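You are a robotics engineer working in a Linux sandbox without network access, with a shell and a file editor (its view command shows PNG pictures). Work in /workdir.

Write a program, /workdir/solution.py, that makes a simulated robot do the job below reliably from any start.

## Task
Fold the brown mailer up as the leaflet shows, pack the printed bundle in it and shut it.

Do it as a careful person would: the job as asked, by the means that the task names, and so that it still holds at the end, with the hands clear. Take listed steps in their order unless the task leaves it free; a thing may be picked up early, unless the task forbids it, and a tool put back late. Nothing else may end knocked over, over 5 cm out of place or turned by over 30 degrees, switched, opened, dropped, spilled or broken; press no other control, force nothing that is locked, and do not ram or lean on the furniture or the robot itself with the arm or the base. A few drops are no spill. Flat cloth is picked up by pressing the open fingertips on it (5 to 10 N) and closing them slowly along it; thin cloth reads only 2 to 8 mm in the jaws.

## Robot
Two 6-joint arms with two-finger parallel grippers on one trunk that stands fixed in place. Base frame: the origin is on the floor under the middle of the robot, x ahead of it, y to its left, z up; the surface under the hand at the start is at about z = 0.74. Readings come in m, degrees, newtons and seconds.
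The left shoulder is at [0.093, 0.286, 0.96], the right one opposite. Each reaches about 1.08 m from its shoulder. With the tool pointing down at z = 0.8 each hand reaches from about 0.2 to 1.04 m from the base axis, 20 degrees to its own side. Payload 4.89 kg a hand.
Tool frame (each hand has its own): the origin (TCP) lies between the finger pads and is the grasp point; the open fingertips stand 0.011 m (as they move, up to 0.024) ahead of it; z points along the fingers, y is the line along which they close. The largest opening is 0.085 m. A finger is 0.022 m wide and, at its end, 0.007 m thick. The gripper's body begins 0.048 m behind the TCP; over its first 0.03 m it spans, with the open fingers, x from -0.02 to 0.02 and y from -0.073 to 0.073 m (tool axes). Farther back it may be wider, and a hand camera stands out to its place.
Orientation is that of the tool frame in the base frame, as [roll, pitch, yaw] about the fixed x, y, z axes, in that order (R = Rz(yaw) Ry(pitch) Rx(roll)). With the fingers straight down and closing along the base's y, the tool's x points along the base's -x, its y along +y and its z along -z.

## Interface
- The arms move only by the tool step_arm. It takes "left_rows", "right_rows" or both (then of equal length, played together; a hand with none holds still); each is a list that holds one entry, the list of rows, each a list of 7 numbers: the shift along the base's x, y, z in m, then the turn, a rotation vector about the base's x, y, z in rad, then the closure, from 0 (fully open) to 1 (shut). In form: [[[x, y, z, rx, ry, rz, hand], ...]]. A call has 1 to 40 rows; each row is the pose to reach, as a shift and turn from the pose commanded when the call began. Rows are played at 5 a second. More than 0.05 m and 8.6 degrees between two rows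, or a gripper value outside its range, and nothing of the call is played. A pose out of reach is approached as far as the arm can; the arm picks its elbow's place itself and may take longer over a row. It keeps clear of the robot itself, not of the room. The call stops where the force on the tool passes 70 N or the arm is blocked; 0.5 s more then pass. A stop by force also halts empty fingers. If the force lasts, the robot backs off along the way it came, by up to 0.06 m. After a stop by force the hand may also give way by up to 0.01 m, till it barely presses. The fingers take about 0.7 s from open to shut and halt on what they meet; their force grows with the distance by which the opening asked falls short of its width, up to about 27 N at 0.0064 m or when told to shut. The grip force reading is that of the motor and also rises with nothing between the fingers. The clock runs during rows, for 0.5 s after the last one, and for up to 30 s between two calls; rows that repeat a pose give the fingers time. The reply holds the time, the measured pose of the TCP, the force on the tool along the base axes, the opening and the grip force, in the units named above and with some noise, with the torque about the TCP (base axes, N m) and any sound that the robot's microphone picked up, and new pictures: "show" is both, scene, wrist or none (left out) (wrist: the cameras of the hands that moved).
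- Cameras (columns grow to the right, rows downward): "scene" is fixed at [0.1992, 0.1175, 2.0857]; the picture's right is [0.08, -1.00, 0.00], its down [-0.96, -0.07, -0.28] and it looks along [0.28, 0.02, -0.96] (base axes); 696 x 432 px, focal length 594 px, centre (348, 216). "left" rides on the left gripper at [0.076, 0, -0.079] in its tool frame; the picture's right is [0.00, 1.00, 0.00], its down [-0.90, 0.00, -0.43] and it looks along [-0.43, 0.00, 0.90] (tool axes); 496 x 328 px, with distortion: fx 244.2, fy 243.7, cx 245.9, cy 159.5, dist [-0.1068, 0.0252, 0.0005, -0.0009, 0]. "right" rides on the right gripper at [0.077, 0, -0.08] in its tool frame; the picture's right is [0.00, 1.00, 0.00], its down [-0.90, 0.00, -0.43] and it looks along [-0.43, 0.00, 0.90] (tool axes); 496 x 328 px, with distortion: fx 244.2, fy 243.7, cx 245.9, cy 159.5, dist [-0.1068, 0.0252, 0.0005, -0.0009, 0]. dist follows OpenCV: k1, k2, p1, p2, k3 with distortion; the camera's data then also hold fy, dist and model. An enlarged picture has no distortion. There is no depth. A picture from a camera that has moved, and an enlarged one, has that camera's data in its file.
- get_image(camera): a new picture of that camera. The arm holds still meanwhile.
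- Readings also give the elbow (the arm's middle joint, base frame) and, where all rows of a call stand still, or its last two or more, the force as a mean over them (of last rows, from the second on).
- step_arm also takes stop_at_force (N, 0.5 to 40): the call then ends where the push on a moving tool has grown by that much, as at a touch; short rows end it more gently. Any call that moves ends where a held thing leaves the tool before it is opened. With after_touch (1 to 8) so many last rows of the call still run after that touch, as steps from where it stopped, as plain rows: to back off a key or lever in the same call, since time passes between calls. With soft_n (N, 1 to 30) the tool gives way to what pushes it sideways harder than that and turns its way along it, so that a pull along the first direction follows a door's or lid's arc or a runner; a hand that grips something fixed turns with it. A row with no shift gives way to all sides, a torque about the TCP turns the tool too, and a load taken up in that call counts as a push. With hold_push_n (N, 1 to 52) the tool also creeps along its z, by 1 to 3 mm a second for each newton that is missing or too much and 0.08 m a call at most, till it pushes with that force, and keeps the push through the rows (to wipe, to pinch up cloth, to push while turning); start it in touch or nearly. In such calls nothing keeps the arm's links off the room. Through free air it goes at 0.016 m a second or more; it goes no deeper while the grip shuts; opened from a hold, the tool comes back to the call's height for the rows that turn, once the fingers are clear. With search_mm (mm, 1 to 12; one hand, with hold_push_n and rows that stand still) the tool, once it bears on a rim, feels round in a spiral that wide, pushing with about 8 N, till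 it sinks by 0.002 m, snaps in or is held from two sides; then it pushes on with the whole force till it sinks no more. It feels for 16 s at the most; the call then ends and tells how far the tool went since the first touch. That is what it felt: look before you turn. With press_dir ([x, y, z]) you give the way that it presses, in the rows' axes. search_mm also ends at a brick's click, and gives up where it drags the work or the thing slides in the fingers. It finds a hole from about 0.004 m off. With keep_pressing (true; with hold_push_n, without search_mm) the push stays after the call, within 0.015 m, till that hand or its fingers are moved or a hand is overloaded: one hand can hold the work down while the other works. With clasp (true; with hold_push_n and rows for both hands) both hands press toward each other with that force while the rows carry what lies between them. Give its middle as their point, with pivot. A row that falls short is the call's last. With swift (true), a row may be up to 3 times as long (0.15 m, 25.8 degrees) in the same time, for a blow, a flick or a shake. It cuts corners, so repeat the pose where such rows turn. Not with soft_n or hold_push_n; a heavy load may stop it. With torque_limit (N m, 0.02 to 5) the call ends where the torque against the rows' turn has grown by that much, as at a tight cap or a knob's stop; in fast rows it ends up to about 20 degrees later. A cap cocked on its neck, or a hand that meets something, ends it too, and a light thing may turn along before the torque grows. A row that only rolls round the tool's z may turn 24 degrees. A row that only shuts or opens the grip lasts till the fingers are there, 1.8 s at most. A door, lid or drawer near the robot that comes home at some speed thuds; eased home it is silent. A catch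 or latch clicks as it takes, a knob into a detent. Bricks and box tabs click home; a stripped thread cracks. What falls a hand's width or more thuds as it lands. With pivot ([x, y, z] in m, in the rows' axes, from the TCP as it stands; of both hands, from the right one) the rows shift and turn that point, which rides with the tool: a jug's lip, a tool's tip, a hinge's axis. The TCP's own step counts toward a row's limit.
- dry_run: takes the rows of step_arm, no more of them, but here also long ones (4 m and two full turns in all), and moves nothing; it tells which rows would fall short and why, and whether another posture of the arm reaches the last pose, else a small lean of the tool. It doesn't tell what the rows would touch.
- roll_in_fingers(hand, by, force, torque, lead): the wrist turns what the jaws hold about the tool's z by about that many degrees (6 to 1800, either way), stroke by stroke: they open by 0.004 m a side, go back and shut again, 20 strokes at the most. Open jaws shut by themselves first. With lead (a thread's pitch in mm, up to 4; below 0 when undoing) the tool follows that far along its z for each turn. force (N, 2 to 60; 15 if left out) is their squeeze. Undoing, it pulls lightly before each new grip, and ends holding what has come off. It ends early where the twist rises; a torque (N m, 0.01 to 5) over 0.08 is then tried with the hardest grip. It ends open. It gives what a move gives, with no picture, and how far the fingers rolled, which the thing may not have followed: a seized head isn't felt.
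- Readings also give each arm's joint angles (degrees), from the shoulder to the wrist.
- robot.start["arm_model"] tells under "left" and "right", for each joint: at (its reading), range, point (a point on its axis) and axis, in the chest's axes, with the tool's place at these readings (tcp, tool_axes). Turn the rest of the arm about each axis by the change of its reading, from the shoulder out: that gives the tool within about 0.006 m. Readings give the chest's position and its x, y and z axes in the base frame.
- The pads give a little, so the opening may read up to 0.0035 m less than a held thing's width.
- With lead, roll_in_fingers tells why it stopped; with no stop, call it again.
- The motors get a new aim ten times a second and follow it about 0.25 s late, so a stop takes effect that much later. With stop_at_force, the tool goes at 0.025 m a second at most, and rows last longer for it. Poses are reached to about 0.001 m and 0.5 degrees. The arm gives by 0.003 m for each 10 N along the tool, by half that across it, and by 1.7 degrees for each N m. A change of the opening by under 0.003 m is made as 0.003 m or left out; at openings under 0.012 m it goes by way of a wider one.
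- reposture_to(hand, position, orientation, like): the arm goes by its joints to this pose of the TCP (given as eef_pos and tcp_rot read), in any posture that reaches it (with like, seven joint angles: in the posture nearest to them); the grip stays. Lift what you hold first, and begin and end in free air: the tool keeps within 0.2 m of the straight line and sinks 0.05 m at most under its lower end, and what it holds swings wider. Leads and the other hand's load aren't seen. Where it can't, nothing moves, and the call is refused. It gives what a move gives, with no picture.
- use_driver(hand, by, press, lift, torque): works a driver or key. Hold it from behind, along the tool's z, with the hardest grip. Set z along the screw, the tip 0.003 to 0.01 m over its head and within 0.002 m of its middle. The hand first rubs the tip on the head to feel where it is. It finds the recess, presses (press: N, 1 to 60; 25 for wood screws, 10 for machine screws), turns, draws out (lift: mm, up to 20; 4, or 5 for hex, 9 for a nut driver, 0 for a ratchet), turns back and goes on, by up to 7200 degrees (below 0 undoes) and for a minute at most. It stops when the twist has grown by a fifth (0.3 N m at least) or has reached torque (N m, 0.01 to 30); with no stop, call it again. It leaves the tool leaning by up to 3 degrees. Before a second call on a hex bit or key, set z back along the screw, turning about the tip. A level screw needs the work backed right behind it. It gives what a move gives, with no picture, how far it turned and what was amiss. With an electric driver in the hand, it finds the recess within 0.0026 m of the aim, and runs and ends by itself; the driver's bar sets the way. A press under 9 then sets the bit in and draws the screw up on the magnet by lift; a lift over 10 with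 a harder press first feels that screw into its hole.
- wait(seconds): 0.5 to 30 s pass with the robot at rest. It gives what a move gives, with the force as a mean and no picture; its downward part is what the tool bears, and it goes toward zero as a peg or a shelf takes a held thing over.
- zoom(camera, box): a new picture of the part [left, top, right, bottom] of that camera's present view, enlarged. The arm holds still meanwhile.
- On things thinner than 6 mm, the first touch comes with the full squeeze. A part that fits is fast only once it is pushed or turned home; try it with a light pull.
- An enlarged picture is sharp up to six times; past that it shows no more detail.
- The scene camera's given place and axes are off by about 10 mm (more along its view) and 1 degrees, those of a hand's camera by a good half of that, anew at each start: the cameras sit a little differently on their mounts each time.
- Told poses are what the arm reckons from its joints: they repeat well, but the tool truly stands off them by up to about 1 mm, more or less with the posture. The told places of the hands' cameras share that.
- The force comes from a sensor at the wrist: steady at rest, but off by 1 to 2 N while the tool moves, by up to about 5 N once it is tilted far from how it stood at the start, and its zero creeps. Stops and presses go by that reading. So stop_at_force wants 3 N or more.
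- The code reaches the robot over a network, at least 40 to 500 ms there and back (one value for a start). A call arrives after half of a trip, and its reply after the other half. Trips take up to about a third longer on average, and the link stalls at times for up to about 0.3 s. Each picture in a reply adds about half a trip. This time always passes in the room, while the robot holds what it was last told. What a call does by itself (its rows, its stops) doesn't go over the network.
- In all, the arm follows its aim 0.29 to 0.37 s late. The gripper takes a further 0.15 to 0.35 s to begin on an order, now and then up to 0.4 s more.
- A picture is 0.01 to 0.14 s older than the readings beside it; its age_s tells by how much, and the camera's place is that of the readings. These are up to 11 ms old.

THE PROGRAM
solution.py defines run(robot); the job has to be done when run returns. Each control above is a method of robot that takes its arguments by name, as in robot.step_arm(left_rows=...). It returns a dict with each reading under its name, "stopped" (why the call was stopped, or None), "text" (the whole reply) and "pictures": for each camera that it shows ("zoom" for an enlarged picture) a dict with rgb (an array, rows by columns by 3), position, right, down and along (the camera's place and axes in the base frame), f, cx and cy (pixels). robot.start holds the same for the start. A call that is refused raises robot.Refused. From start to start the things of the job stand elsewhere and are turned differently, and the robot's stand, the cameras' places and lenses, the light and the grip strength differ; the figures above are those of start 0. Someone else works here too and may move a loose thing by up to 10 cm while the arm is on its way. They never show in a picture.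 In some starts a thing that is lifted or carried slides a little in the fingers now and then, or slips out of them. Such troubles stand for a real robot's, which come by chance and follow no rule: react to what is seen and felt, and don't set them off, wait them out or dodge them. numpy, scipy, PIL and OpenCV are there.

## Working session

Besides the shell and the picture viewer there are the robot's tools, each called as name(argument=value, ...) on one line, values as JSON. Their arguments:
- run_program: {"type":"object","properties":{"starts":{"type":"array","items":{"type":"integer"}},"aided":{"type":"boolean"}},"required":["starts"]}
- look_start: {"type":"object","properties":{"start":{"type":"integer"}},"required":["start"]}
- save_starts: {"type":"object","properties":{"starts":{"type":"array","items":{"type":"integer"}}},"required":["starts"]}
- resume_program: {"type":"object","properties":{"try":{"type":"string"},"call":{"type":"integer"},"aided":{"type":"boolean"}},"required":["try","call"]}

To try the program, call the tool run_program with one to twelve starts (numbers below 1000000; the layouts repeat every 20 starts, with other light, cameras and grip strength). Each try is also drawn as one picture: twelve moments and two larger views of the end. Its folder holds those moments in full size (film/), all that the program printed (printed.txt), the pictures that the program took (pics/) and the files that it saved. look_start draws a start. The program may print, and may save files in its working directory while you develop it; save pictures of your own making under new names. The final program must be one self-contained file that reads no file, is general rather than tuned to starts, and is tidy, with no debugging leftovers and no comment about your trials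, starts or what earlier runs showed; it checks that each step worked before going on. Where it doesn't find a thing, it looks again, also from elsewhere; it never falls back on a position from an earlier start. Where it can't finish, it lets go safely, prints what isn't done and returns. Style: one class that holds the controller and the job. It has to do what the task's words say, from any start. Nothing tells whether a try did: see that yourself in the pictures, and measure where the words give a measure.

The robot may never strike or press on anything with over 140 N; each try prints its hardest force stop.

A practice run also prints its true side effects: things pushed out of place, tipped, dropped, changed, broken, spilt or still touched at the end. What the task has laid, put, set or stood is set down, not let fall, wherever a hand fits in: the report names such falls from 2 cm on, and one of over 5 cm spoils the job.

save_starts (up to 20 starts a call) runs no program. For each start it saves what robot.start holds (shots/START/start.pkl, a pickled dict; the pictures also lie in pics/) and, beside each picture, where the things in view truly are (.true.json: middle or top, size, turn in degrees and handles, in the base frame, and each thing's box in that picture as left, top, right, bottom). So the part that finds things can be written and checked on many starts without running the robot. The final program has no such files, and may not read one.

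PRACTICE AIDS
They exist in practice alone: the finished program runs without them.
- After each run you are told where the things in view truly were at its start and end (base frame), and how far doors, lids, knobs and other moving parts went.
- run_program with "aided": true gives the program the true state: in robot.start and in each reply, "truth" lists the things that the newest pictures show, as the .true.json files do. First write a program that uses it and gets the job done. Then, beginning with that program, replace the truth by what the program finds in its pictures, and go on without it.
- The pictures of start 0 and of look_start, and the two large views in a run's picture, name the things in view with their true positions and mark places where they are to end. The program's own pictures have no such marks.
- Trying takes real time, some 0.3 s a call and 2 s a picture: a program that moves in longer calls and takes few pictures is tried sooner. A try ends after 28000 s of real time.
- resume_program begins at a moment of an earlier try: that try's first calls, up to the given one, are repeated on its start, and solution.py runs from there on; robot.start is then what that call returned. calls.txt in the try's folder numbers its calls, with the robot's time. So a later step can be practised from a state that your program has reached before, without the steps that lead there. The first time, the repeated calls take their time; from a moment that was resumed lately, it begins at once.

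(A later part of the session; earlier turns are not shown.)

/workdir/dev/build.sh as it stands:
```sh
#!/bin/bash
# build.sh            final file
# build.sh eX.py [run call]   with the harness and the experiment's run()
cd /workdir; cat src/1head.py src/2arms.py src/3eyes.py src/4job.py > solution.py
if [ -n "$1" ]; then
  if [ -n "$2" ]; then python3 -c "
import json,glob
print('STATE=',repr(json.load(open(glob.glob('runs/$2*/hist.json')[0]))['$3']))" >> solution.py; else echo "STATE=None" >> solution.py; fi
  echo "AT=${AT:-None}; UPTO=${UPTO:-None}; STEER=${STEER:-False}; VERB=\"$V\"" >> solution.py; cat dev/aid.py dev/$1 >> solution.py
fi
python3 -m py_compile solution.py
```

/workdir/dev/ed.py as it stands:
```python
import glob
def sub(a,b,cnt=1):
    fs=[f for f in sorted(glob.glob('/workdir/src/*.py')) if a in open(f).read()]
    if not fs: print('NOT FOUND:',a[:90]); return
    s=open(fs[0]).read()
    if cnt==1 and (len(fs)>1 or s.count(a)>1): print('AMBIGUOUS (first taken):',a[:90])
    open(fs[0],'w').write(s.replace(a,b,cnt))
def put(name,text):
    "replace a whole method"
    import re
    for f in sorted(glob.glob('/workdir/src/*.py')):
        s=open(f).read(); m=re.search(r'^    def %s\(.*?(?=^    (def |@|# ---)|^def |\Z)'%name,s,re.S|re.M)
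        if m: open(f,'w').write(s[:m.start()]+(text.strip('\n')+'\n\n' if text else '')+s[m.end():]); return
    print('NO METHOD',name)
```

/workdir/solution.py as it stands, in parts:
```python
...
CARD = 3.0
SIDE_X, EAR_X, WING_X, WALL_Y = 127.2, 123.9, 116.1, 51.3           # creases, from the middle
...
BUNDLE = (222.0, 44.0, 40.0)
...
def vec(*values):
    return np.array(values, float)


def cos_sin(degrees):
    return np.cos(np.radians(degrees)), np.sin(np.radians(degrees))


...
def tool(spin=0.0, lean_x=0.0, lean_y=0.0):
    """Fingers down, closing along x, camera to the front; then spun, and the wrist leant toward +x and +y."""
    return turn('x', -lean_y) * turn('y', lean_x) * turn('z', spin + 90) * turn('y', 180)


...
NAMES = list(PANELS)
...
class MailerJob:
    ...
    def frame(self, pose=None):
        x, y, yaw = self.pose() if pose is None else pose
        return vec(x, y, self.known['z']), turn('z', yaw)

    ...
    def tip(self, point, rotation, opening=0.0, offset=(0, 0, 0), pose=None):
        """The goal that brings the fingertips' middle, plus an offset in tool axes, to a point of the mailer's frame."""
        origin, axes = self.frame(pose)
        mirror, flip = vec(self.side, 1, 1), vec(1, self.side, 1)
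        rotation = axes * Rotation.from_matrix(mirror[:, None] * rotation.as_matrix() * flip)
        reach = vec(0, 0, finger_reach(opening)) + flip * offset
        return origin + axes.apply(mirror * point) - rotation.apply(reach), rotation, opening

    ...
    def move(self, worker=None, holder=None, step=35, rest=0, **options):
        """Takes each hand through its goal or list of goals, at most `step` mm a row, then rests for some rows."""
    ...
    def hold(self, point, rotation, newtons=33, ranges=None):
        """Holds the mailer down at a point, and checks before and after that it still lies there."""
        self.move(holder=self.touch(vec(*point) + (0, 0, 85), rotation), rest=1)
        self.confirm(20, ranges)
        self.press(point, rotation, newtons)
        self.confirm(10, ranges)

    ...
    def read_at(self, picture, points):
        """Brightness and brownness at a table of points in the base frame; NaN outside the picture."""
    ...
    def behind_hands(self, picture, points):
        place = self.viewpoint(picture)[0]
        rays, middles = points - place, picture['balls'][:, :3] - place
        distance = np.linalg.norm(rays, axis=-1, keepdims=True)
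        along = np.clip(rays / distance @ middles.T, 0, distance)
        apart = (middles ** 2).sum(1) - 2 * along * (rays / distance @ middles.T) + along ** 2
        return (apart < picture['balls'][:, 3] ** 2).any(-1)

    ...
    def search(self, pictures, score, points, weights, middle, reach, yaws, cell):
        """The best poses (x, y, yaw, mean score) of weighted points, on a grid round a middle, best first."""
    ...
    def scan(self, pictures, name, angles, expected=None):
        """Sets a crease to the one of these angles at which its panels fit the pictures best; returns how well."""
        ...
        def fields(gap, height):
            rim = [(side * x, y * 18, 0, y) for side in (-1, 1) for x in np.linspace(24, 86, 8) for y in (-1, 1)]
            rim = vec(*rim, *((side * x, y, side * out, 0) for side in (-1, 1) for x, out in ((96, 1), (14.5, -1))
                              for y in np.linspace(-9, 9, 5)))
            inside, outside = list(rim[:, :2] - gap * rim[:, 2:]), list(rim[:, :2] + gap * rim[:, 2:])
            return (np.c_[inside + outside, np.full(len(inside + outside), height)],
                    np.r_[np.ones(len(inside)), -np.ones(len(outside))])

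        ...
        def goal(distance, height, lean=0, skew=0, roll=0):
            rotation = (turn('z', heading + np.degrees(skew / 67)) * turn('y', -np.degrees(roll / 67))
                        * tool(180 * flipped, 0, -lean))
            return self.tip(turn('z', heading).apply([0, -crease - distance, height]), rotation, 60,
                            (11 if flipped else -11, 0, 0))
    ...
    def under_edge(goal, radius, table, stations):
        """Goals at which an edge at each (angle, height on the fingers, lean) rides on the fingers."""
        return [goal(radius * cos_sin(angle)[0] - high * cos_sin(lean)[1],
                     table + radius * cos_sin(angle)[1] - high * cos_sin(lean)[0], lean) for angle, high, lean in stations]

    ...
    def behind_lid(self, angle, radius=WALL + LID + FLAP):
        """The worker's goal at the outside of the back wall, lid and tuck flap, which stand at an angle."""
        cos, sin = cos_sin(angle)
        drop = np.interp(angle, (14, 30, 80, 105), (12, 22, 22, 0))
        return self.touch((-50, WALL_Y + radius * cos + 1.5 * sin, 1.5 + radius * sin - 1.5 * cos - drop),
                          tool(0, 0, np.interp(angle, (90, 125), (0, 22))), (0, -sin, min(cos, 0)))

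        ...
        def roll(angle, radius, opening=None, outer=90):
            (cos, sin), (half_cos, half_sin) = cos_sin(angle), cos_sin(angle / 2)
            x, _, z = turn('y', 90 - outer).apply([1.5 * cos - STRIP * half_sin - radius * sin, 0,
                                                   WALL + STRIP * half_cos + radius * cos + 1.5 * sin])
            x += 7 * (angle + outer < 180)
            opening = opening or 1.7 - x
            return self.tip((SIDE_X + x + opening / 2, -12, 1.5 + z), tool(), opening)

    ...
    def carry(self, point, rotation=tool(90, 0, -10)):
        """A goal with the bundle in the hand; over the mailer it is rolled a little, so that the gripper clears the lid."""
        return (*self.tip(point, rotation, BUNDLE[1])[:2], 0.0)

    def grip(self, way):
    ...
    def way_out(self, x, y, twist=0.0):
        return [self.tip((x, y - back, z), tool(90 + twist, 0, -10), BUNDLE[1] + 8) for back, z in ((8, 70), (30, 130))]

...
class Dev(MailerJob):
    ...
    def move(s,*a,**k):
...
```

resume_program(try="074_start44", call=229, aided=true)

```text
start 44: the program ran to its end; ended at 621 s after 35 calls; force stops 0; side effects: none; picture: runs/080_start44/film.png
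truly, at the start (base frame, m): brown mailer middle [0.452, 0.171, 0.741], turned -97.0 degrees; printed bundle middle [0.529, -0.143, 0.766], turned -156.0 degrees; brown mailer inside top [0.456, 0.17, 0.743], turned -97.0 degrees; brown mailer left inner wall middle [0.479, 0.382, 0.741], turned to 0.0 degrees (shut 90.0, open 0.0); brown mailer left wall top middle [0.476, 0.353, 0.741], turned to 0.0 degrees (shut 90.0, open 0.0); brown mailer left outer wall middle [0.472, 0.324, 0.741], turned to -0.0 degrees (shut 90.0, open 0.0); bundle board middle [0.529, -0.143, 0.743], turned 114.0 degrees; brown mailer left back ear middle [0.547, 0.306, 0.741], turned to 0.0 degrees (shut 90.0, open 0.0); brown mailer left front ear middle [0.395, 0.326, 0.741], turned to -0.0 degrees (shut 90.0, open 0.0); brown mailer right lid wing middle [0.589, 0.017, 0.741], turned to 0.0 degrees (shut 90.0, open 0.0); brown mailer right back ear middle [0.51, 0.016, 0.741], turned to 0.0 degrees (shut 90.0, open 0.0); brown mailer right inner wall middle [0.425, -0.04, 0.741], turned to 0.0 degrees (shut 90.0, open 0.0); brown mailer left lid wing middle [0.623, 0.285, 0.741], turned to 0.0 degrees (shut 90.0, open 0.0); brown mailer right wall top middle [0.429, -0.012, 0.741], turned to 0.0 degrees (shut 90.0, open 0.0); brown mailer right outer wall middle [0.433, 0.018, 0.741], turned to -0.0 degrees (shut 90.0, open 0.0); brown mailer back wall middle [0.53, 0.161, 0.741], turned to -0.0 degrees (shut 90.0, open 0.0)
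truly, at the end (base frame, m): brown mailer middle [0.476, 0.233, 0.741], turned -88.0 degrees; printed bundle middle [0.47, 0.234, 0.763], turned -88.0 degrees; brown mailer inside top [0.48, 0.233, 0.743], turned -88.0 degrees; brown mailer left lid wing middle [0.523, 0.37, 0.845], turned to -1.2 degrees (shut 90.0, open 0.0); brown mailer right lid wing middle [0.531, 0.1, 0.845], turned to 0.1 degrees (shut 90.0, open 0.0); brown mailer right wall top middle [0.479, 0.109, 0.794], turned to 94.3 degrees (shut 90.0, open 0.0); brown mailer left wall top middle [0.472, 0.357, 0.794], turned to 94.7 degrees (shut 90.0, open 0.0); brown mailer right outer wall middle [0.48, 0.106, 0.768], turned to 89.5 degrees (shut 90.0, open 0.0); brown mailer left outer wall middle [0.472, 0.36, 0.768], turned to 89.5 degrees (shut 90.0, open 0.0); brown mailer right inner wall middle [0.479, 0.113, 0.768], turned to 84.9 degrees (shut 90.0, open 0.0); brown mailer left inner wall middle [0.472, 0.353, 0.768], turned to 84.5 degrees (shut 90.0, open 0.0); brown mailer right front ear middle [0.45, 0.108, 0.767], turned to 89.4 degrees (shut 90.0, open 0.0); brown mailer left front ear middle [0.442, 0.356, 0.767], turned to 89.4 degrees (shut 90.0, open 0.0); brown mailer tuck flap middle [0.526, 0.235, 0.917], turned to 1.2 degrees (shut 90.0, open 0.0); brown mailer lid middle [0.527, 0.235, 0.844], turned to 1.2 degrees (shut 90.0, open 0.0); bundle board middle [0.529, -0.143, 0.743], turned 114.0 degrees
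truly, parts that move: brown mailer left inner wall turns from 90 (shut) to 0 (open) degrees: 0 at the start, 0 to 84.5 on the way, 84.5 at the end; brown mailer left wall top turns from 90 (shut) to 0 (open) degrees: 0 at the start, 0 to 94.7 on the way, 94.7 at the end; brown mailer left outer wall turns from 90 (shut) to 0 (open) degrees: -0 at the start, -0 to 89.5 on the way, 89.5 at the end; brown mailer left back ear turns from 90 (shut) to 0 (open) degrees: 0 at the start, 0 to 89.4 on the way, 89.4 at the end; brown mailer left front ear turns from 90 (shut) to 0 (open) degrees: -0 at the start, -0 to 89.4 on the way, 89.4 at the end; brown mailer right lid wing turns from 90 (shut) to 0 (open) degrees: 0 at the start, 0 to 0.1 on the way, 0.1 at the end; brown mailer right back ear turns from 90 (shut) to 0 (open) degrees: 0 at the start, 0 to 0 on the way, 0 at the end; brown mailer right inner wall turns from 90 (shut) to 0 (open) degrees: 0 at the start, 0 to 84.9 on the way, 84.9 at the end
 <dropped>Interrupted: an arm was stopped (left the tool)
 @258  moved 6 -> [474.4 233.5 -88.4] @264 bundle [ 1.2 -6.1  0.8] err [ 1.7 -1.6  0.5  0. ] 0.30  =9@264
```

```bash
cd /workdir; awk 'length>120 {print FILENAME":"FNR": "$0}' src/*.py
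```

```text
src/2arms.py:30:         """The goal that brings the fingertips' middle, plus an offset in tool axes, to a point of the mailer's frame."""
src/3eyes.py:152:         seen = ((beyond > np.where(self.is_cut[chosen], 6, 25)) & (within > -2) & (slant > 0.35) & ~self.behind_hands(picture, points)
src/3eyes.py:165:             index = np.arange(10, 4 * reach + 11) + np.clip(np.round(2 * np.ones(len(layer)) * pixels), -10, 10)[:, None]
src/3eyes.py:184:         motion[:, first:first + 6] = -np.hstack([across @ axes.T, np.radians(np.cross(points - place, across) @ axes.T)])
src/3eyes.py:202:         """How well the orange stripe shows on the lid, whose edges, once shut, are not to be told from the walls' rims."""
src/3eyes.py:211:         """By how much these panels, where nothing else of the mailer is in line with them, fall on brown rather than off it."""
src/3eyes.py:254:                 change = np.linalg.solve((motion.T * trust) @ motion + np.eye(len(change)), motion.T @ (trust * miss) - moved)
src/3eyes.py:273:                 self.scan(pictures, name, np.arange(low, high + 0.1, 1.0 if name == 'back wall' else 2.0), expected[name])
src/3eyes.py:274:             folded = [name for name in NAMES[1:] if abs(self.known[name]) > 10 and not name.endswith(('top', 'inner wall'))]
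src/3eyes.py:381:             fine = self.search(pictures, orange, *fields(1.5, height), rough, 10, rough[2] + np.arange(-4, 4.1, 0.5), 0.7)[0]
src/4job.py:26:         room = vec(*((x, back) for x in range(-100, 101, 50)), *((k * side, y) for k in (-1, 1) for y in range(-80, 81, 20)))
src/4job.py:105:         self.move([goal(edge + 9, table + 0.6, 0, 6), goal(edge + 6, table, 0, 6), goal(edge + 3 - give, table, 0, 6)], step=3)
src/4job.py:119:                      table + radius * cos_sin(angle)[1] - high * cos_sin(lean)[0], lean) for angle, high, lean in stations]
src/4job.py:168:             point = (70, WALL_Y - 2 * WALL_Y * cos - radius * wall_cos, 1.5 + 2 * WALL_Y * sin + radius * wall_sin - press)
src/4job.py:200:         stations = [(angle, 199) for angle in (22, 30, 38, 46, 55, 68, 80)] + [(95, 190), (108, 175), (120, 150), (132, 100), (141, 60)]
src/4job.py:205:         self.move([self.behind_lid(*station) for station in ((141, 60), (132, 100), (120, 150), (108, 175), (95, 190), (80, 199), (62, 199))]
src/4job.py:210:         self.hold((-10, -4, CARD), tool(0, -22, -10), ranges={f'{self.worker} {end} ear': (-60, 124) for end in ('front', 'back')})
src/4job.py:246:             way = [self.tip((200, 0, 230), rotation), self.tip((170, 125, 230), rotation), self.tip((80, 125, 180), rotation)]
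src/4job.py:277:         self.known.update({'front wall': 88.5, 'back wall': 88.5, f'{self.worker} front ear': 89.5, f'{self.worker} back ear': 89.5})
src/4job.py:306:         self.move(self.under_edge(goal, radius, table, ((14, 6, 8), (22, 6, 15), (32, 8, 22), (45, 12, 32), (52, 20, 42))), step=6)
src/4job.py:328:             self.move([roll(20, 30, 20), roll(45, 33, 35), roll(70, 35, 50), roll(95, 35, 50), roll(115, 35, 42)], step=8)
src/4job.py:397:                 self.grip(self.way_out(x, y, twist)[::-1] + [self.tip((x, y, 25), tool(90 + twist, 0, -10), BUNDLE[1] + 8)])
src/4job.py:405:         """A goal with the bundle in the hand; over the mailer it is rolled a little, so that the gripper clears the lid."""
src/4job.py:418:         """Grips the bundle across its middle, brings it over the mailer, checks how it sits in the hand and lays it in."""
src/4job.py:430:         self.move([self.carry((max(x, 330), y, top + 2), rotation), self.carry((330, -40, 48), tool(90))], step=20, rest=1)
src/4job.py:432:         self.move([self.carry((265, -40, 48), tool(90)), self.carry((255, -30, 92)), self.carry((0, -8, 92))], step=20, rest=1)
src/4job.py:526:         """The holder's goal on the lid, near enough to its crease to take a force that keeps the mailer from sliding."""
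```

```bash
cd /workdir && cat > /tmp/p4.py <<'EOF'
from ed import *
sub('''"""The goal that brings the fingertips' middle, plus an offset in tool axes, to a point of the mailer's frame."""''',
    '''"""The goal that brings the fingertips' middle, plus an offset in tool axes, to a point of the mailer."""''')
sub('''        seen = ((beyond > np.where(self.is_cut[chosen], 6, 25)) & (within > -2) & (slant > 0.35) & ~self.behind_hands(picture, points)
                & np.isfinite(self.read_at(picture, points[None])[0, :, 0]))''',
'''        seen = ((beyond > np.where(self.is_cut[chosen], 6, 25)) & (within > -2) & (slant > 0.35)
                & ~self.behind_hands(picture, points) & np.isfinite(self.read_at(picture, points[None])[0, :, 0]))''')
sub('''            index = np.arange(10, 4 * reach + 11) + np.clip(np.round(2 * np.ones(len(layer)) * pixels), -10, 10)[:, None]
            return np.take_along_axis(layer, index.astype(int), 1)''',
'''            shift = np.clip(np.round(2 * np.ones(len(layer)) * pixels), -10, 10).astype(int)
            return np.take_along_axis(layer, np.arange(10, 4 * reach + 11) + shift[:, None], 1)''')
sub('''        motion[:, first:first + 6] = -np.hstack([across @ axes.T, np.radians(np.cross(points - place, across) @ axes.T)])''',
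'''        motion[:, first:first + 3] = -across @ axes.T
        motion[:, first + 3:first + 6] = -np.radians(np.cross(points - place, across) @ axes.T)''')
sub('''"""How well the orange stripe shows on the lid, whose edges, once shut, are not to be told from the walls' rims."""''',
    '''"""How well the orange stripe shows on the lid, whose edges, once shut, look like the walls' rims."""''')
sub('''"""By how much these panels, where nothing else of the mailer is in line with them, fall on brown rather than off it."""''',
    '''"""How far these panels, where no other is in line with them, fall on brown rather than off it."""''')
sub('''                change = np.linalg.solve((motion.T * trust) @ motion + np.eye(len(change)), motion.T @ (trust * miss) - moved)''',
'''                change = np.linalg.solve((motion.T * trust) @ motion + np.eye(len(change)),
                                         motion.T @ (trust * miss) - moved)''')
sub('''                self.scan(pictures, name, np.arange(low, high + 0.1, 1.0 if name == 'back wall' else 2.0), expected[name])
            folded = [name for name in NAMES[1:] if abs(self.known[name]) > 10 and not name.endswith(('top', 'inner wall'))]''',
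'''                angles = np.arange(low, high + 0.1, 1.0 if name == 'back wall' else 2.0)
                self.scan(pictures, name, angles, expected[name])
            folded = [name for name in NAMES[1:]
                      if abs(self.known[name]) > 10 and not name.endswith(('wall top', 'inner wall'))]''')
sub('''            fine = self.search(pictures, orange, *fields(1.5, height), rough, 10, rough[2] + np.arange(-4, 4.1, 0.5), 0.7)[0]''',
'''            yaws = rough[2] + np.arange(-4, 4.1, 0.5)
            fine = self.search(pictures, orange, *fields(1.5, height), rough, 10, yaws, 0.7)[0]''')
sub('''        room = vec(*((x, back) for x in range(-100, 101, 50)), *((k * side, y) for k in (-1, 1) for y in range(-80, 81, 20)))''',
'''        room = vec(*((x, back) for x in range(-100, 101, 50)),
                   *((k * side, y) for k in (-1, 1) for y in range(-80, 81, 20)))''')
sub('''        self.move([goal(edge + 9, table + 0.6, 0, 6), goal(edge + 6, table, 0, 6), goal(edge + 3 - give, table, 0, 6)], step=3)''',
'''        self.move([goal(edge + 9, table + 0.6, 0, 6), goal(edge + 6, table, 0, 6),
                   goal(edge + 3 - give, table, 0, 6)], step=3)''')
sub('''                     table + radius * cos_sin(angle)[1] - high * cos_sin(lean)[0], lean) for angle, high, lean in stations]''',
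'''                     table + radius * cos_sin(angle)[1] - high * cos_sin(lean)[0], lean)
                for angle, high, lean in stations]''')
sub('''            point = (70, WALL_Y - 2 * WALL_Y * cos - radius * wall_cos, 1.5 + 2 * WALL_Y * sin + radius * wall_sin - press)''',
'''            point = (70, WALL_Y - 2 * WALL_Y * cos - radius * wall_cos,
                     1.5 + 2 * WALL_Y * sin + radius * wall_sin - press)''')
sub('''        stations = [(angle, 199) for angle in (22, 30, 38, 46, 55, 68, 80)] + [(95, 190), (108, 175), (120, 150), (132, 100), (141, 60)]
        stations = [station for station in stations if station[0] > rest - 2]
        self.move([self.behind_lid(*station) for station in stations], step=14)''',
'''        rising = [(angle, 199) for angle in (22, 30, 38, 46, 55, 68, 80)]
        leaning = [(95, 190), (108, 175), (120, 150), (132, 100), (141, 60)]
        self.move([self.behind_lid(angle, radius) for angle, radius in rising + leaning if angle > rest - 2], step=14)''')
sub('''        self.move([self.behind_lid(*station) for station in ((141, 60), (132, 100), (120, 150), (108, 175), (95, 190), (80, 199), (62, 199))]''',
'''        self.move([self.behind_lid(angle, radius) for angle, radius in leaning[::-1] + [(80, 199), (62, 199)]]''')
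sub('''        self.hold((-10, -4, CARD), tool(0, -22, -10), ranges={f'{self.worker} {end} ear': (-60, 124) for end in ('front', 'back')})''',
'''        ranges = {f'{self.worker} {end} ear': (-60, 124) for end in ('front', 'back')}
        self.hold((-10, -4, CARD), tool(0, -22, -10), ranges=ranges)''')
sub('''            way = [self.tip((200, 0, 230), rotation), self.tip((170, 125, 230), rotation), self.tip((80, 125, 180), rotation)]''',
'''            way = [self.tip(point, rotation) for point in ((200, 0, 230), (170, 125, 230), (80, 125, 180))]''')
sub('''        self.known.update({'front wall': 88.5, 'back wall': 88.5, f'{self.worker} front ear': 89.5, f'{self.worker} back ear': 89.5})''',
'''        for end in ('front', 'back'):
            self.known.update({f'{end} wall': 88.5, f'{self.worker} {end} ear': 89.5})''')
sub('''        self.move(self.under_edge(goal, radius, table, ((14, 6, 8), (22, 6, 15), (32, 8, 22), (45, 12, 32), (52, 20, 42))), step=6)''',
'''        stations = [(14, 6, 8), (22, 6, 15), (32, 8, 22), (45, 12, 32), (52, 20, 42)]
        self.move(self.under_edge(goal, radius, table, stations), step=6)''')
sub('''            self.move([roll(20, 30, 20), roll(45, 33, 35), roll(70, 35, 50), roll(95, 35, 50), roll(115, 35, 42)], step=8)''',
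'''            stations = [(20, 30, 20), (45, 33, 35), (70, 35, 50), (95, 35, 50), (115, 35, 42)]
            self.move([roll(*station) for station in stations], step=8)''')
sub('''                self.grip(self.way_out(x, y, twist)[::-1] + [self.tip((x, y, 25), tool(90 + twist, 0, -10), BUNDLE[1] + 8)])''',
'''                astride = self.tip((x, y, 25), tool(90 + twist, 0, -10), BUNDLE[1] + 8)
                self.grip(self.way_out(x, y, twist)[::-1] + [astride])''')
sub('''"""A goal with the bundle in the hand; over the mailer it is rolled a little, so that the gripper clears the lid."""''',
    '''"""A goal with the bundle in the hand, rolled a little by default so that the gripper clears the lid."""''')
sub('''"""Grips the bundle across its middle, brings it over the mailer, checks how it sits in the hand and lays it in."""''',
    '''"""Grips the bundle by its middle, brings it over the mailer, checks how it is held and lays it in."""''')
sub('''        self.move([self.carry((max(x, 330), y, top + 2), rotation), self.carry((330, -40, 48), tool(90))], step=20, rest=1)''',
'''        self.move([self.carry((max(x, 330), y, top + 2), rotation), self.carry((330, -40, 48), tool(90))],
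                  step=20, rest=1)''')
sub('''        self.move([self.carry((265, -40, 48), tool(90)), self.carry((255, -30, 92)), self.carry((0, -8, 92))], step=20, rest=1)''',
'''        self.move([self.carry((265, -40, 48), tool(90)), self.carry((255, -30, 92)), self.carry((0, -8, 92))],
                  step=20, rest=1)''')
sub('''"""The holder's goal on the lid, near enough to its crease to take a force that keeps the mailer from sliding."""''',
    '''"""The holder's goal on the lid, near enough to its crease for a force that keeps the mailer in place."""''')
EOF
PYTHONPATH=dev python3 /tmp/p4.py; dev/build.sh && awk 'length>120' solution.py | wc -l; wc -l solution.py; python3 -m pyflakes solution.py 2>&1 | head; tail -5 solution.py; cd dev && timeout 500 python3 dry.py 470,200 | tail -20
```

```text
0
1309 solution.py
python3.13: No module named pyflakes
        print('The mailer is folded, packed and shut.')


def run(robot):
    MailerJob(robot).work()
== (470, 200) 238 603
   fold the front wall up push_front_wall:armsH-H 14;
   fold the back wall up push_back_wall:armsH-H 38;
   fold the right ears in push_ear:armsH-H 19;
   fold the left ears in push_ear:armsH-H 19;
   lock the left side wall straighten_walls:armsH-H 54; roll_side:armsH-H 27; seat_tab:armsH-H 36;
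   lock the right side wall roll_side:armsH-H 27; seat_tab:armsH-H 36;
   fold the tuck flap push_flap:armsH-H 51;
   shut the lid tuck_in:armsH-H 57;
```

run_program(starts=[120,123,124,125,127,128,129,133,134,138], aided=false)

```text
start 120: the program ran to its end; ended at 935 s after 399 calls; force stops 0; side effects: none; picture: runs/081_start120/film.png
truly, at the start (base frame, m): brown mailer middle [0.491, 0.186, 0.741], turned -111.0 degrees; printed bundle middle [0.544, -0.158, 0.766], turned 76.0 degrees; brown mailer inside top [0.495, 0.185, 0.743], turned -111.0 degrees; brown mailer left inner wall middle [0.569, 0.384, 0.741], turned to 0.0 degrees (shut 90.0, open 0.0); brown mailer left wall top middle [0.558, 0.357, 0.741], turned to 0.0 degrees (shut 90.0, open 0.0); brown mailer left front ear middle [0.473, 0.35, 0.741], turned to -0.0 degrees (shut 90.0, open 0.0); brown mailer left outer wall middle [0.547, 0.33, 0.741], turned to -0.0 degrees (shut 90.0, open 0.0); bundle board middle [0.544, -0.158, 0.743], turned -14.0 degrees; brown mailer right lid wing middle [0.586, 0.004, 0.741], turned to 0.0 degrees (shut 90.0, open 0.0); brown mailer left back ear middle [0.616, 0.294, 0.741], turned to 0.0 degrees (shut 90.0, open 0.0); brown mailer right back ear middle [0.509, 0.022, 0.741], turned to 0.0 degrees (shut 90.0, open 0.0); brown mailer right inner wall middle [0.413, -0.012, 0.741], turned to 0.0 degrees (shut 90.0, open 0.0); brown mailer right wall top middle [0.424, 0.015, 0.741], turned to 0.0 degrees (shut 90.0, open 0.0); brown mailer right outer wall middle [0.435, 0.043, 0.741], turned to -0.0 degrees (shut 90.0, open 0.0); brown mailer front wall middle [0.418, 0.215, 0.741], turned to 0.0 degrees (shut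 90.0, open 0.0); brown mailer left lid wing middle [0.685, 0.255, 0.741], turned to 0.0 degrees (shut 90.0, open 0.0)
truly, at the end (base frame, m): brown mailer right wall top middle [0.472, 0.161, 0.794], turned to 94.2 degrees (shut 90.0, open 0.0); brown mailer left wall top middle [0.475, 0.409, 0.794], turned to 94.7 degrees (shut 90.0, open 0.0); brown mailer right lid wing middle [0.472, 0.169, 0.774], turned to 88.8 degrees (shut 90.0, open 0.0); brown mailer right outer wall middle [0.472, 0.158, 0.768], turned to 89.5 degrees (shut 90.0, open 0.0); brown mailer left lid wing middle [0.476, 0.402, 0.774], turned to 88.8 degrees (shut 90.0, open 0.0); brown mailer left outer wall middle [0.475, 0.413, 0.768], turned to 89.5 degrees (shut 90.0, open 0.0); brown mailer right inner wall middle [0.472, 0.165, 0.768], turned to 85.0 degrees (shut 90.0, open 0.0); brown mailer left inner wall middle [0.475, 0.406, 0.768], turned to 84.5 degrees (shut 90.0, open 0.0); brown mailer lid middle [0.474, 0.285, 0.793], turned to 90.7 degrees (shut 90.0, open 0.0); brown mailer back wall middle [0.525, 0.284, 0.768], turned to 91.2 degrees (shut 90.0, open 0.0); brown mailer tuck flap middle [0.425, 0.286, 0.768], turned to 88.8 degrees (shut 90.0, open 0.0); brown mailer front wall middle [0.422, 0.286, 0.768], turned to 89.3 degrees (shut 90.0, open 0.0); bundle board middle [0.544, -0.158, 0.743], turned -14.0 degrees; mailer leaflet middle [0.879, 0.208, 0.873], turned -102.0 degrees
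truly, parts that move: brown mailer left inner wall turns from 90 (shut) to 0 (open) degrees: 0 at the start, 0 to 109.5 on the way, 84.5 at the end; brown mailer left wall top turns from 90 (shut) to 0 (open) degrees: 0 at the start, 0 to 98.6 on the way, 94.7 at the end; brown mailer left front ear turns from 90 (shut) to 0 (open) degrees: -0 at the start, -26.7 to 153.3 on the way, 89.4 at the end; brown mailer left outer wall turns from 90 (shut) to 0 (open) degrees: -0 at the start, -0 to 90.5 on the way, 89.5 at the end; brown mailer right lid wing turns from 90 (shut) to 0 (open) degrees: 0 at the start, -0.4 to 147.3 on the way, 88.8 at the end; brown mailer left back ear turns from 90 (shut) to 0 (open) degrees: 0 at the start, -27.8 to 154.1 on the way, 89.4 at the end; brown mailer right back ear turns from 90 (shut) to 0 (open) degrees: 0 at the start, -27.8 to 151.5 on the way, 89.4 at the end; brown mailer right inner wall turns from 90 (shut) to 0 (open) degrees: 0 at the start, -16.5 to 109.2 on the way, 85 at the end
The mailer is folded, packed and shut.

start 123: the program ran to its end; ended at 757 s after 387 calls; force stops 0; side effects: none; picture: runs/081_start123/film.png
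truly, at the start (base frame, m): brown mailer middle [0.404, 0.228, 0.741], turned -93.0 degrees; printed bundle middle [0.434, -0.157, 0.766], turned -31.0 degrees; brown mailer inside top [0.408, 0.227, 0.743], turned -93.0 degrees; brown mailer right lid wing middle [0.551, 0.084, 0.741], turned to 0.0 degrees (shut 90.0, open 0.0); brown mailer right back ear middle [0.472, 0.077, 0.741], turned to 0.0 degrees (shut 90.0, open 0.0); bundle board middle [0.434, -0.157, 0.743], turned -121.0 degrees; brown mailer right inner wall middle [0.392, 0.015, 0.741], turned to 0.0 degrees (shut 90.0, open 0.0); brown mailer right wall top middle [0.394, 0.044, 0.741], turned to 0.0 degrees (shut 90.0, open 0.0); brown mailer left inner wall middle [0.416, 0.44, 0.741], turned to 0.0 degrees (shut 90.0, open 0.0); brown mailer right outer wall middle [0.395, 0.074, 0.741], turned to -0.0 degrees (shut 90.0, open 0.0); brown mailer left wall top middle [0.414, 0.411, 0.741], turned to 0.0 degrees (shut 90.0, open 0.0); brown mailer left back ear middle [0.489, 0.369, 0.741], turned to 0.0 degrees (shut 90.0, open 0.0); brown mailer left lid wing middle [0.566, 0.354, 0.741], turned to 0.0 degrees (shut 90.0, open 0.0); brown mailer left outer wall middle [0.412, 0.381, 0.741], turned to -0.0 degrees (shut 90.0, open 0.0); brown mailer lid middle [0.558, 0.219, 0.741], turned to -0.0 degrees (shut 90.0, open 0.0); brown mailer tuck flap middle [0.631, 0.215, 0.741], turned to -0.0 degrees (shut 90.0, open 0.0)
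truly, at the end (base frame, m): brown mailer right wall top middle [0.472, 0.113, 0.794], turned to 94.1 degrees (shut 90.0, open 0.0); brown mailer left wall top middle [0.477, 0.361, 0.794], turned to 94.7 degrees (shut 90.0, open 0.0); brown mailer right lid wing middle [0.472, 0.121, 0.774], turned to 88.8 degrees (shut 90.0, open 0.0); brown mailer right outer wall middle [0.471, 0.11, 0.768], turned to 89.5 degrees (shut 90.0, open 0.0); brown mailer left lid wing middle [0.477, 0.353, 0.774], turned to 88.8 degrees (shut 90.0, open 0.0); brown mailer left outer wall middle [0.477, 0.365, 0.768], turned to 89.5 degrees (shut 90.0, open 0.0); brown mailer right inner wall middle [0.472, 0.117, 0.768], turned to 85.1 degrees (shut 90.0, open 0.0); brown mailer left inner wall middle [0.477, 0.357, 0.768], turned to 84.5 degrees (shut 90.0, open 0.0); brown mailer lid middle [0.475, 0.237, 0.793], turned to 90.8 degrees (shut 90.0, open 0.0); brown mailer back wall middle [0.525, 0.236, 0.768], turned to 91.2 degrees (shut 90.0, open 0.0); bundle board middle [0.434, -0.157, 0.743], turned -121.0 degrees; brown mailer tuck flap middle [0.426, 0.238, 0.768], turned to 88.8 degrees (shut 90.0, open 0.0); brown mailer front wall middle [0.423, 0.238, 0.768], turned to 89.3 degrees (shut 90.0, open 0.0); mailer leaflet middle [0.815, 0.279, 0.873], turned -79.0 degrees
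truly, parts that move: brown mailer right lid wing turns from 90 (shut) to 0 (open) degrees: 0 at the start, -0.2 to 147 on the way, 88.8 at the end; brown mailer right back ear turns from 90 (shut) to 0 (open) degrees: 0 at the start, -27.8 to 151 on the way, 89.4 at the end; brown mailer right inner wall turns from 90 (shut) to 0 (open) degrees: 0 at the start, -18.5 to 110.7 on the way, 85.1 at the end; brown mailer right wall top turns from 90 (shut) to 0 (open) degrees: 0 at the start, -13.2 to 99.4 on the way, 94.1 at the end; brown mailer left inner wall turns from 90 (shut) to 0 (open) degrees: 0 at the start, -18.3 to 109.4 on the way, 84.5 at the end; brown mailer right outer wall turns from 90 (shut) to 0 (open) degrees: -0 at the start, -0 to 90.5 on the way, 89.5 at the end; brown mailer left wall top turns from 90 (shut) to 0 (open) degrees: 0 at the start, -13 to 98.9 on the way, 94.7 at the end; brown mailer left back ear turns from 90 (shut) to 0 (open) degrees: 0 at the start, -27.8 to 152.8 on the way, 89.4 at the end
The mailer is folded, packed and shut.

start 124: the program ran to its end; ended at 770 s after 376 calls; force stops 0; side effects: none; picture: runs/081_start124/film.png
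truly, at the start (base frame, m): brown mailer middle [0.452, 0.171, 0.741], turned -97.0 degrees; printed bundle middle [0.529, -0.143, 0.766], turned -156.0 degrees; brown mailer inside top [0.456, 0.17, 0.743], turned -97.0 degrees; bundle board middle [0.529, -0.143, 0.743], turned 114.0 degrees; brown mailer left inner wall middle [0.479, 0.382, 0.741], turned to 0.0 degrees (shut 90.0, open 0.0); brown mailer right lid wing middle [0.589, 0.017, 0.741], turned to 0.0 degrees (shut 90.0, open 0.0); brown mailer left wall top middle [0.476, 0.353, 0.741], turned to 0.0 degrees (shut 90.0, open 0.0); brown mailer right back ear middle [0.51, 0.016, 0.741], turned to 0.0 degrees (shut 90.0, open 0.0); brown mailer left outer wall middle [0.472, 0.324, 0.741], turned to -0.0 degrees (shut 90.0, open 0.0); brown mailer left back ear middle [0.547, 0.306, 0.741], turned to 0.0 degrees (shut 90.0, open 0.0); brown mailer right inner wall middle [0.425, -0.04, 0.741], turned to 0.0 degrees (shut 90.0, open 0.0); brown mailer right wall top middle [0.429, -0.012, 0.741], turned to 0.0 degrees (shut 90.0, open 0.0); brown mailer right outer wall middle [0.433, 0.018, 0.741], turned to -0.0 degrees (shut 90.0, open 0.0); brown mailer left front ear middle [0.395, 0.326, 0.741], turned to -0.0 degrees (shut 90.0, open 0.0); brown mailer left lid wing middle [0.623, 0.285, 0.741], turned to 0.0 degrees (shut 90.0, open 0.0); brown mailer right front ear middle [0.358, 0.036, 0.741], turned to -0.0 degrees (shut 90.0, open 0.0)
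truly, at the end (base frame, m): brown mailer right wall top middle [0.475, 0.11, 0.794], turned to 93.4 degrees (shut 90.0, open 0.0); brown mailer left wall top middle [0.479, 0.359, 0.794], turned to 94.7 degrees (shut 90.0, open 0.0); brown mailer left outer wall middle [0.479, 0.362, 0.768], turned to 89.5 degrees (shut 90.0, open 0.0); brown mailer right lid wing middle [0.475, 0.118, 0.773], turned to 88.8 degrees (shut 90.0, open 0.0); brown mailer right outer wall middle [0.475, 0.107, 0.768], turned to 89.5 degrees (shut 90.0, open 0.0); brown mailer left lid wing middle [0.48, 0.351, 0.773], turned to 88.8 degrees (shut 90.0, open 0.0); brown mailer right inner wall middle [0.475, 0.114, 0.768], turned to 85.8 degrees (shut 90.0, open 0.0); brown mailer left inner wall middle [0.479, 0.355, 0.768], turned to 84.5 degrees (shut 90.0, open 0.0); brown mailer lid middle [0.477, 0.234, 0.792], turned to 91.3 degrees (shut 90.0, open 0.0); bundle board middle [0.529, -0.143, 0.743], turned 114.0 degrees; brown mailer back wall middle [0.528, 0.233, 0.768], turned to 91.2 degrees (shut 90.0, open 0.0); brown mailer tuck flap middle [0.428, 0.235, 0.767], turned to 88.2 degrees (shut 90.0, open 0.0); brown mailer front wall middle [0.425, 0.235, 0.768], turned to 89.3 degrees (shut 90.0, open 0.0); mailer leaflet middle [0.826, 0.299, 0.873], turned -84.0 degrees
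truly, parts that move: brown mailer left inner wall turns from 90 (shut) to 0 (open) degrees: 0 at the start, -17.2 to 110.7 on the way, 84.5 at the end; brown mailer right lid wing turns from 90 (shut) to 0 (open) degrees: 0 at the start, 0 to 146.4 on the way, 88.8 at the end; brown mailer left wall top turns from 90 (shut) to 0 (open) degrees: 0 at the start, -12.8 to 99 on the way, 94.7 at the end; brown mailer right back ear turns from 90 (shut) to 0 (open) degrees: 0 at the start, -27.8 to 151.2 on the way, 89.4 at the end; brown mailer left outer wall turns from 90 (shut) to 0 (open) degrees: -0 at the start, -0 to 90.5 on the way, 89.5 at the end; brown mailer left back ear turns from 90 (shut) to 0 (open) degrees: 0 at the start, -27.8 to 155.1 on the way, 89.4 at the end; brown mailer right inner wall turns from 90 (shut) to 0 (open) degrees: 0 at the start, -0.1 to 110.4 on the way, 85.8 at the end; brown mailer right wall top turns from 90 (shut) to 0 (open) degrees: 0 at the start, 0 to 99.2 on the way, 93.4 at the end
The mailer is folded, packed and shut.

start 125: the program ran to its end; ended at 808 s after 390 calls; force stops 0; side effects: none; picture: runs/081_start125/film.png
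truly, at the start (base frame, m): brown mailer middle [0.424, 0.274, 0.741], turned -88.0 degrees; printed bundle middle [0.389, -0.105, 0.766], turned -52.0 degrees; brown mailer inside top [0.428, 0.274, 0.743], turned -88.0 degrees; brown mailer right back ear middle [0.505, 0.13, 0.741], turned to 0.0 degrees (shut 90.0, open 0.0); brown mailer right lid wing middle [0.584, 0.144, 0.741], turned to 0.0 degrees (shut 90.0, open 0.0); brown mailer right inner wall middle [0.431, 0.061, 0.741], turned to 0.0 degrees (shut 90.0, open 0.0); brown mailer right wall top middle [0.43, 0.09, 0.741], turned to 0.0 degrees (shut 90.0, open 0.0); brown mailer right outer wall middle [0.429, 0.12, 0.741], turned to -0.0 degrees (shut 90.0, open 0.0); brown mailer left back ear middle [0.496, 0.423, 0.741], turned to 0.0 degrees (shut 90.0, open 0.0); brown mailer left outer wall middle [0.42, 0.428, 0.741], turned to -0.0 degrees (shut 90.0, open 0.0); brown mailer left wall top middle [0.419, 0.458, 0.741], turned to 0.0 degrees (shut 90.0, open 0.0); brown mailer left inner wall middle [0.418, 0.487, 0.741], turned to 0.0 degrees (shut 90.0, open 0.0); brown mailer left lid wing middle [0.575, 0.414, 0.741], turned to 0.0 degrees (shut 90.0, open 0.0); bundle board middle [0.389, -0.105, 0.743], turned -142.0 degrees; brown mailer left front ear middle [0.343, 0.418, 0.741], turned to -0.0 degrees (shut 90.0, open 0.0); brown mailer right front ear middle [0.352, 0.126, 0.741], turned to -0.0 degrees (shut 90.0, open 0.0)
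truly, at the end (base frame, m): brown mailer right wall top middle [0.473, 0.172, 0.794], turned to 93.9 degrees (shut 90.0, open 0.0); brown mailer left wall top middle [0.474, 0.42, 0.794], turned to 93.9 degrees (shut 90.0, open 0.0); brown mailer right lid wing middle [0.474, 0.18, 0.774], turned to 88.8 degrees (shut 90.0, open 0.0); brown mailer right outer wall middle [0.473, 0.169, 0.768], turned to 89.5 degrees (shut 90.0, open 0.0); brown mailer right inner wall middle [0.473, 0.176, 0.768], turned to 85.3 degrees (shut 90.0, open 0.0); brown mailer left lid wing middle [0.474, 0.413, 0.774], turned to 88.8 degrees (shut 90.0, open 0.0); brown mailer left outer wall middle [0.474, 0.424, 0.768], turned to 89.5 degrees (shut 90.0, open 0.0); brown mailer left inner wall middle [0.474, 0.417, 0.768], turned to 85.3 degrees (shut 90.0, open 0.0); brown mailer lid middle [0.474, 0.296, 0.793], turned to 91.0 degrees (shut 90.0, open 0.0); brown mailer back wall middle [0.524, 0.296, 0.768], turned to 91.1 degrees (shut 90.0, open 0.0); brown mailer tuck flap middle [0.425, 0.296, 0.767], turned to 88.5 degrees (shut 90.0, open 0.0); brown mailer front wall middle [0.422, 0.296, 0.768], turned to 89.3 degrees (shut 90.0, open 0.0); bundle board middle [0.389, -0.105, 0.743], turned -142.0 degrees; mailer leaflet middle [0.773, 0.34, 0.873], turned -86.0 degrees
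truly, parts that move: brown mailer right back ear turns from 90 (shut) to 0 (open) degrees: 0 at the start, -31.2 to 153.7 on the way, 89.4 at the end; brown mailer right lid wing turns from 90 (shut) to 0 (open) degrees: 0 at the start, 0 to 151 on the way, 88.8 at the end; brown mailer right inner wall turns from 90 (shut) to 0 (open) degrees: 0 at the start, -17.2 to 109.7 on the way, 85.3 at the end; brown mailer right wall top turns from 90 (shut) to 0 (open) degrees: 0 at the start, -13.1 to 99 on the way, 93.9 at the end; brown mailer right outer wall turns from 90 (shut) to 0 (open) degrees: -0 at the start, -0 to 90.5 on the way, 89.5 at the end; brown mailer left back ear turns from 90 (shut) to 0 (open) degrees: 0 at the start, -31.2 to 154.6 on the way, 89.4 at the end; brown mailer left outer wall turns from 90 (shut) to 0 (open) degrees: -0 at the start, -0 to 90.2 on the way, 89.5 at the end; brown mailer left wall top turns from 90 (shut) to 0 (open) degrees: 0 at the start, -12.7 to 98.2 on the way, 93.9 at the end
The mailer is folded, packed and shut.

start 127: the program ran to its end; ended at 740 s after 384 calls; force stops 0; side effects: none; picture: runs/081_start127/film.png
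truly, at the start (base frame, m): brown mailer middle [0.412, 0.14, 0.741], turned -111.0 degrees; printed bundle middle [0.413, -0.149, 0.766], turned -174.0 degrees; brown mailer inside top [0.416, 0.138, 0.743], turned -111.0 degrees; mailer leaflet middle [0.812, 0.29, 0.873], turned -95.0 degrees; brown mailer left lid wing middle [0.606, 0.209, 0.741], turned to 0.0 degrees (shut 90.0, open 0.0); brown mailer left back ear middle [0.537, 0.248, 0.741], turned to 0.0 degrees (shut 90.0, open 0.0); brown mailer left inner wall middle [0.489, 0.338, 0.741], turned to 0.0 degrees (shut 90.0, open 0.0); brown mailer left wall top middle [0.479, 0.311, 0.741], turned to 0.0 degrees (shut 90.0, open 0.0); brown mailer left outer wall middle [0.468, 0.283, 0.741], turned to -0.0 degrees (shut 90.0, open 0.0); brown mailer right lid wing middle [0.508, -0.042, 0.741], turned to 0.0 degrees (shut 90.0, open 0.0); bundle board middle [0.413, -0.149, 0.743], turned 96.0 degrees; brown mailer right back ear middle [0.43, -0.024, 0.741], turned to 0.0 degrees (shut 90.0, open 0.0); brown mailer lid middle [0.556, 0.084, 0.741], turned to -0.0 degrees (shut 90.0, open 0.0); brown mailer left front ear middle [0.394, 0.304, 0.741], turned to -0.0 degrees (shut 90.0, open 0.0); brown mailer tuck flap middle [0.624, 0.057, 0.741], turned to -0.0 degrees (shut 90.0, open 0.0); brown mailer back wall middle [0.485, 0.111, 0.741], turned to -0.0 degrees (shut 90.0, open 0.0)
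truly, at the end (base frame, m): brown mailer left wall top middle [0.476, 0.35, 0.794], turned to 94.7 degrees (shut 90.0, open 0.0); brown mailer right wall top middle [0.464, 0.102, 0.794], turned to 93.9 degrees (shut 90.0, open 0.0); brown mailer left outer wall middle [0.476, 0.353, 0.768], turned to 89.5 degrees (shut 90.0, open 0.0); brown mailer left lid wing middle [0.476, 0.342, 0.773], turned to 88.8 degrees (shut 90.0, open 0.0); brown mailer right lid wing middle [0.465, 0.11, 0.773], turned to 89.3 degrees (shut 90.0, open 0.0); brown mailer right outer wall middle [0.464, 0.099, 0.768], turned to 89.5 degrees (shut 90.0, open 0.0); brown mailer left inner wall middle [0.476, 0.346, 0.768], turned to 84.5 degrees (shut 90.0, open 0.0); brown mailer right inner wall middle [0.465, 0.106, 0.768], turned to 85.3 degrees (shut 90.0, open 0.0); brown mailer lid middle [0.471, 0.226, 0.792], turned to 91.1 degrees (shut 90.0, open 0.0); bundle board middle [0.413, -0.149, 0.743], turned 96.0 degrees; brown mailer back wall middle [0.521, 0.224, 0.768], turned to 91.3 degrees (shut 90.0, open 0.0); brown mailer tuck flap middle [0.421, 0.228, 0.767], turned to 88.4 degrees (shut 90.0, open 0.0); brown mailer front wall middle [0.418, 0.228, 0.768], turned to 89.2 degrees (shut 90.0, open 0.0); mailer leaflet middle [0.82, 0.29, 0.873], turned -93.0 degrees
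truly, parts that move: brown mailer left lid wing turns from 90 (shut) to 0 (open) degrees: 0 at the start, -1.1 to 149.3 on the way, 88.8 at the end; brown mailer left back ear turns from 90 (shut) to 0 (open) degrees: 0 at the start, -27.8 to 154 on the way, 89.5 at the end; brown mailer left inner wall turns from 90 (shut) to 0 (open) degrees: 0 at the start, -18.2 to 110 on the way, 84.5 at the end; brown mailer left wall top turns from 90 (shut) to 0 (open) degrees: 0 at the start, -13.1 to 98.8 on the way, 94.7 at the end; brown mailer left outer wall turns from 90 (shut) to 0 (open) degrees: -0 at the start, -0 to 90.5 on the way, 89.5 at the end; brown mailer right lid wing turns from 90 (shut) to 0 (open) degrees: 0 at the start, 0 to 152.4 on the way, 89.3 at the end; brown mailer right back ear turns from 90 (shut) to 0 (open) degrees: 0 at the start, -27.8 to 151.5 on the way, 89.4 at the end; brown mailer lid turns from 90 (shut) to 0 (open) degrees: -0 at the start, -1.6 to 91.4 on the way, 91.1 at the end
The mailer is folded, packed and shut.

start 128: the program ran to its end; ended at 791 s after 365 calls; force stops 0; side effects: none; picture: runs/081_start128/film.png
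truly, at the start (base frame, m): brown mailer middle [0.383, 0.177, 0.741], turned -86.0 degrees; printed bundle middle [0.374, -0.176, 0.766], turned 9.0 degrees; brown mailer inside top [0.387, 0.177, 0.743], turned -86.0 degrees; brown mailer left back ear middle [0.45, 0.328, 0.741], turned to 0.0 degrees (shut 90.0, open 0.0); brown mailer left lid wing middle [0.529, 0.322, 0.741], turned to 0.0 degrees (shut 90.0, open 0.0); brown mailer left inner wall middle [0.369, 0.39, 0.741], turned to 0.0 degrees (shut 90.0, open 0.0); brown mailer left wall top middle [0.371, 0.361, 0.741], turned to 0.0 degrees (shut 90.0, open 0.0); brown mailer left outer wall middle [0.373, 0.331, 0.741], turned to -0.0 degrees (shut 90.0, open 0.0); brown mailer right lid wing middle [0.547, 0.052, 0.741], turned to 0.0 degrees (shut 90.0, open 0.0); brown mailer right back ear middle [0.469, 0.036, 0.741], turned to 0.0 degrees (shut 90.0, open 0.0); brown mailer right inner wall middle [0.397, -0.035, 0.741], turned to 0.0 degrees (shut 90.0, open 0.0); brown mailer right wall top middle [0.395, -0.006, 0.741], turned to 0.0 degrees (shut 90.0, open 0.0); bundle board middle [0.374, -0.176, 0.743], turned -81.0 degrees; brown mailer left front ear middle [0.297, 0.318, 0.741], turned to -0.0 degrees (shut 90.0, open 0.0); brown mailer right outer wall middle [0.393, 0.023, 0.741], turned to -0.0 degrees (shut 90.0, open 0.0); brown mailer lid middle [0.537, 0.187, 0.741], turned to -0.0 degrees (shut 90.0, open 0.0)
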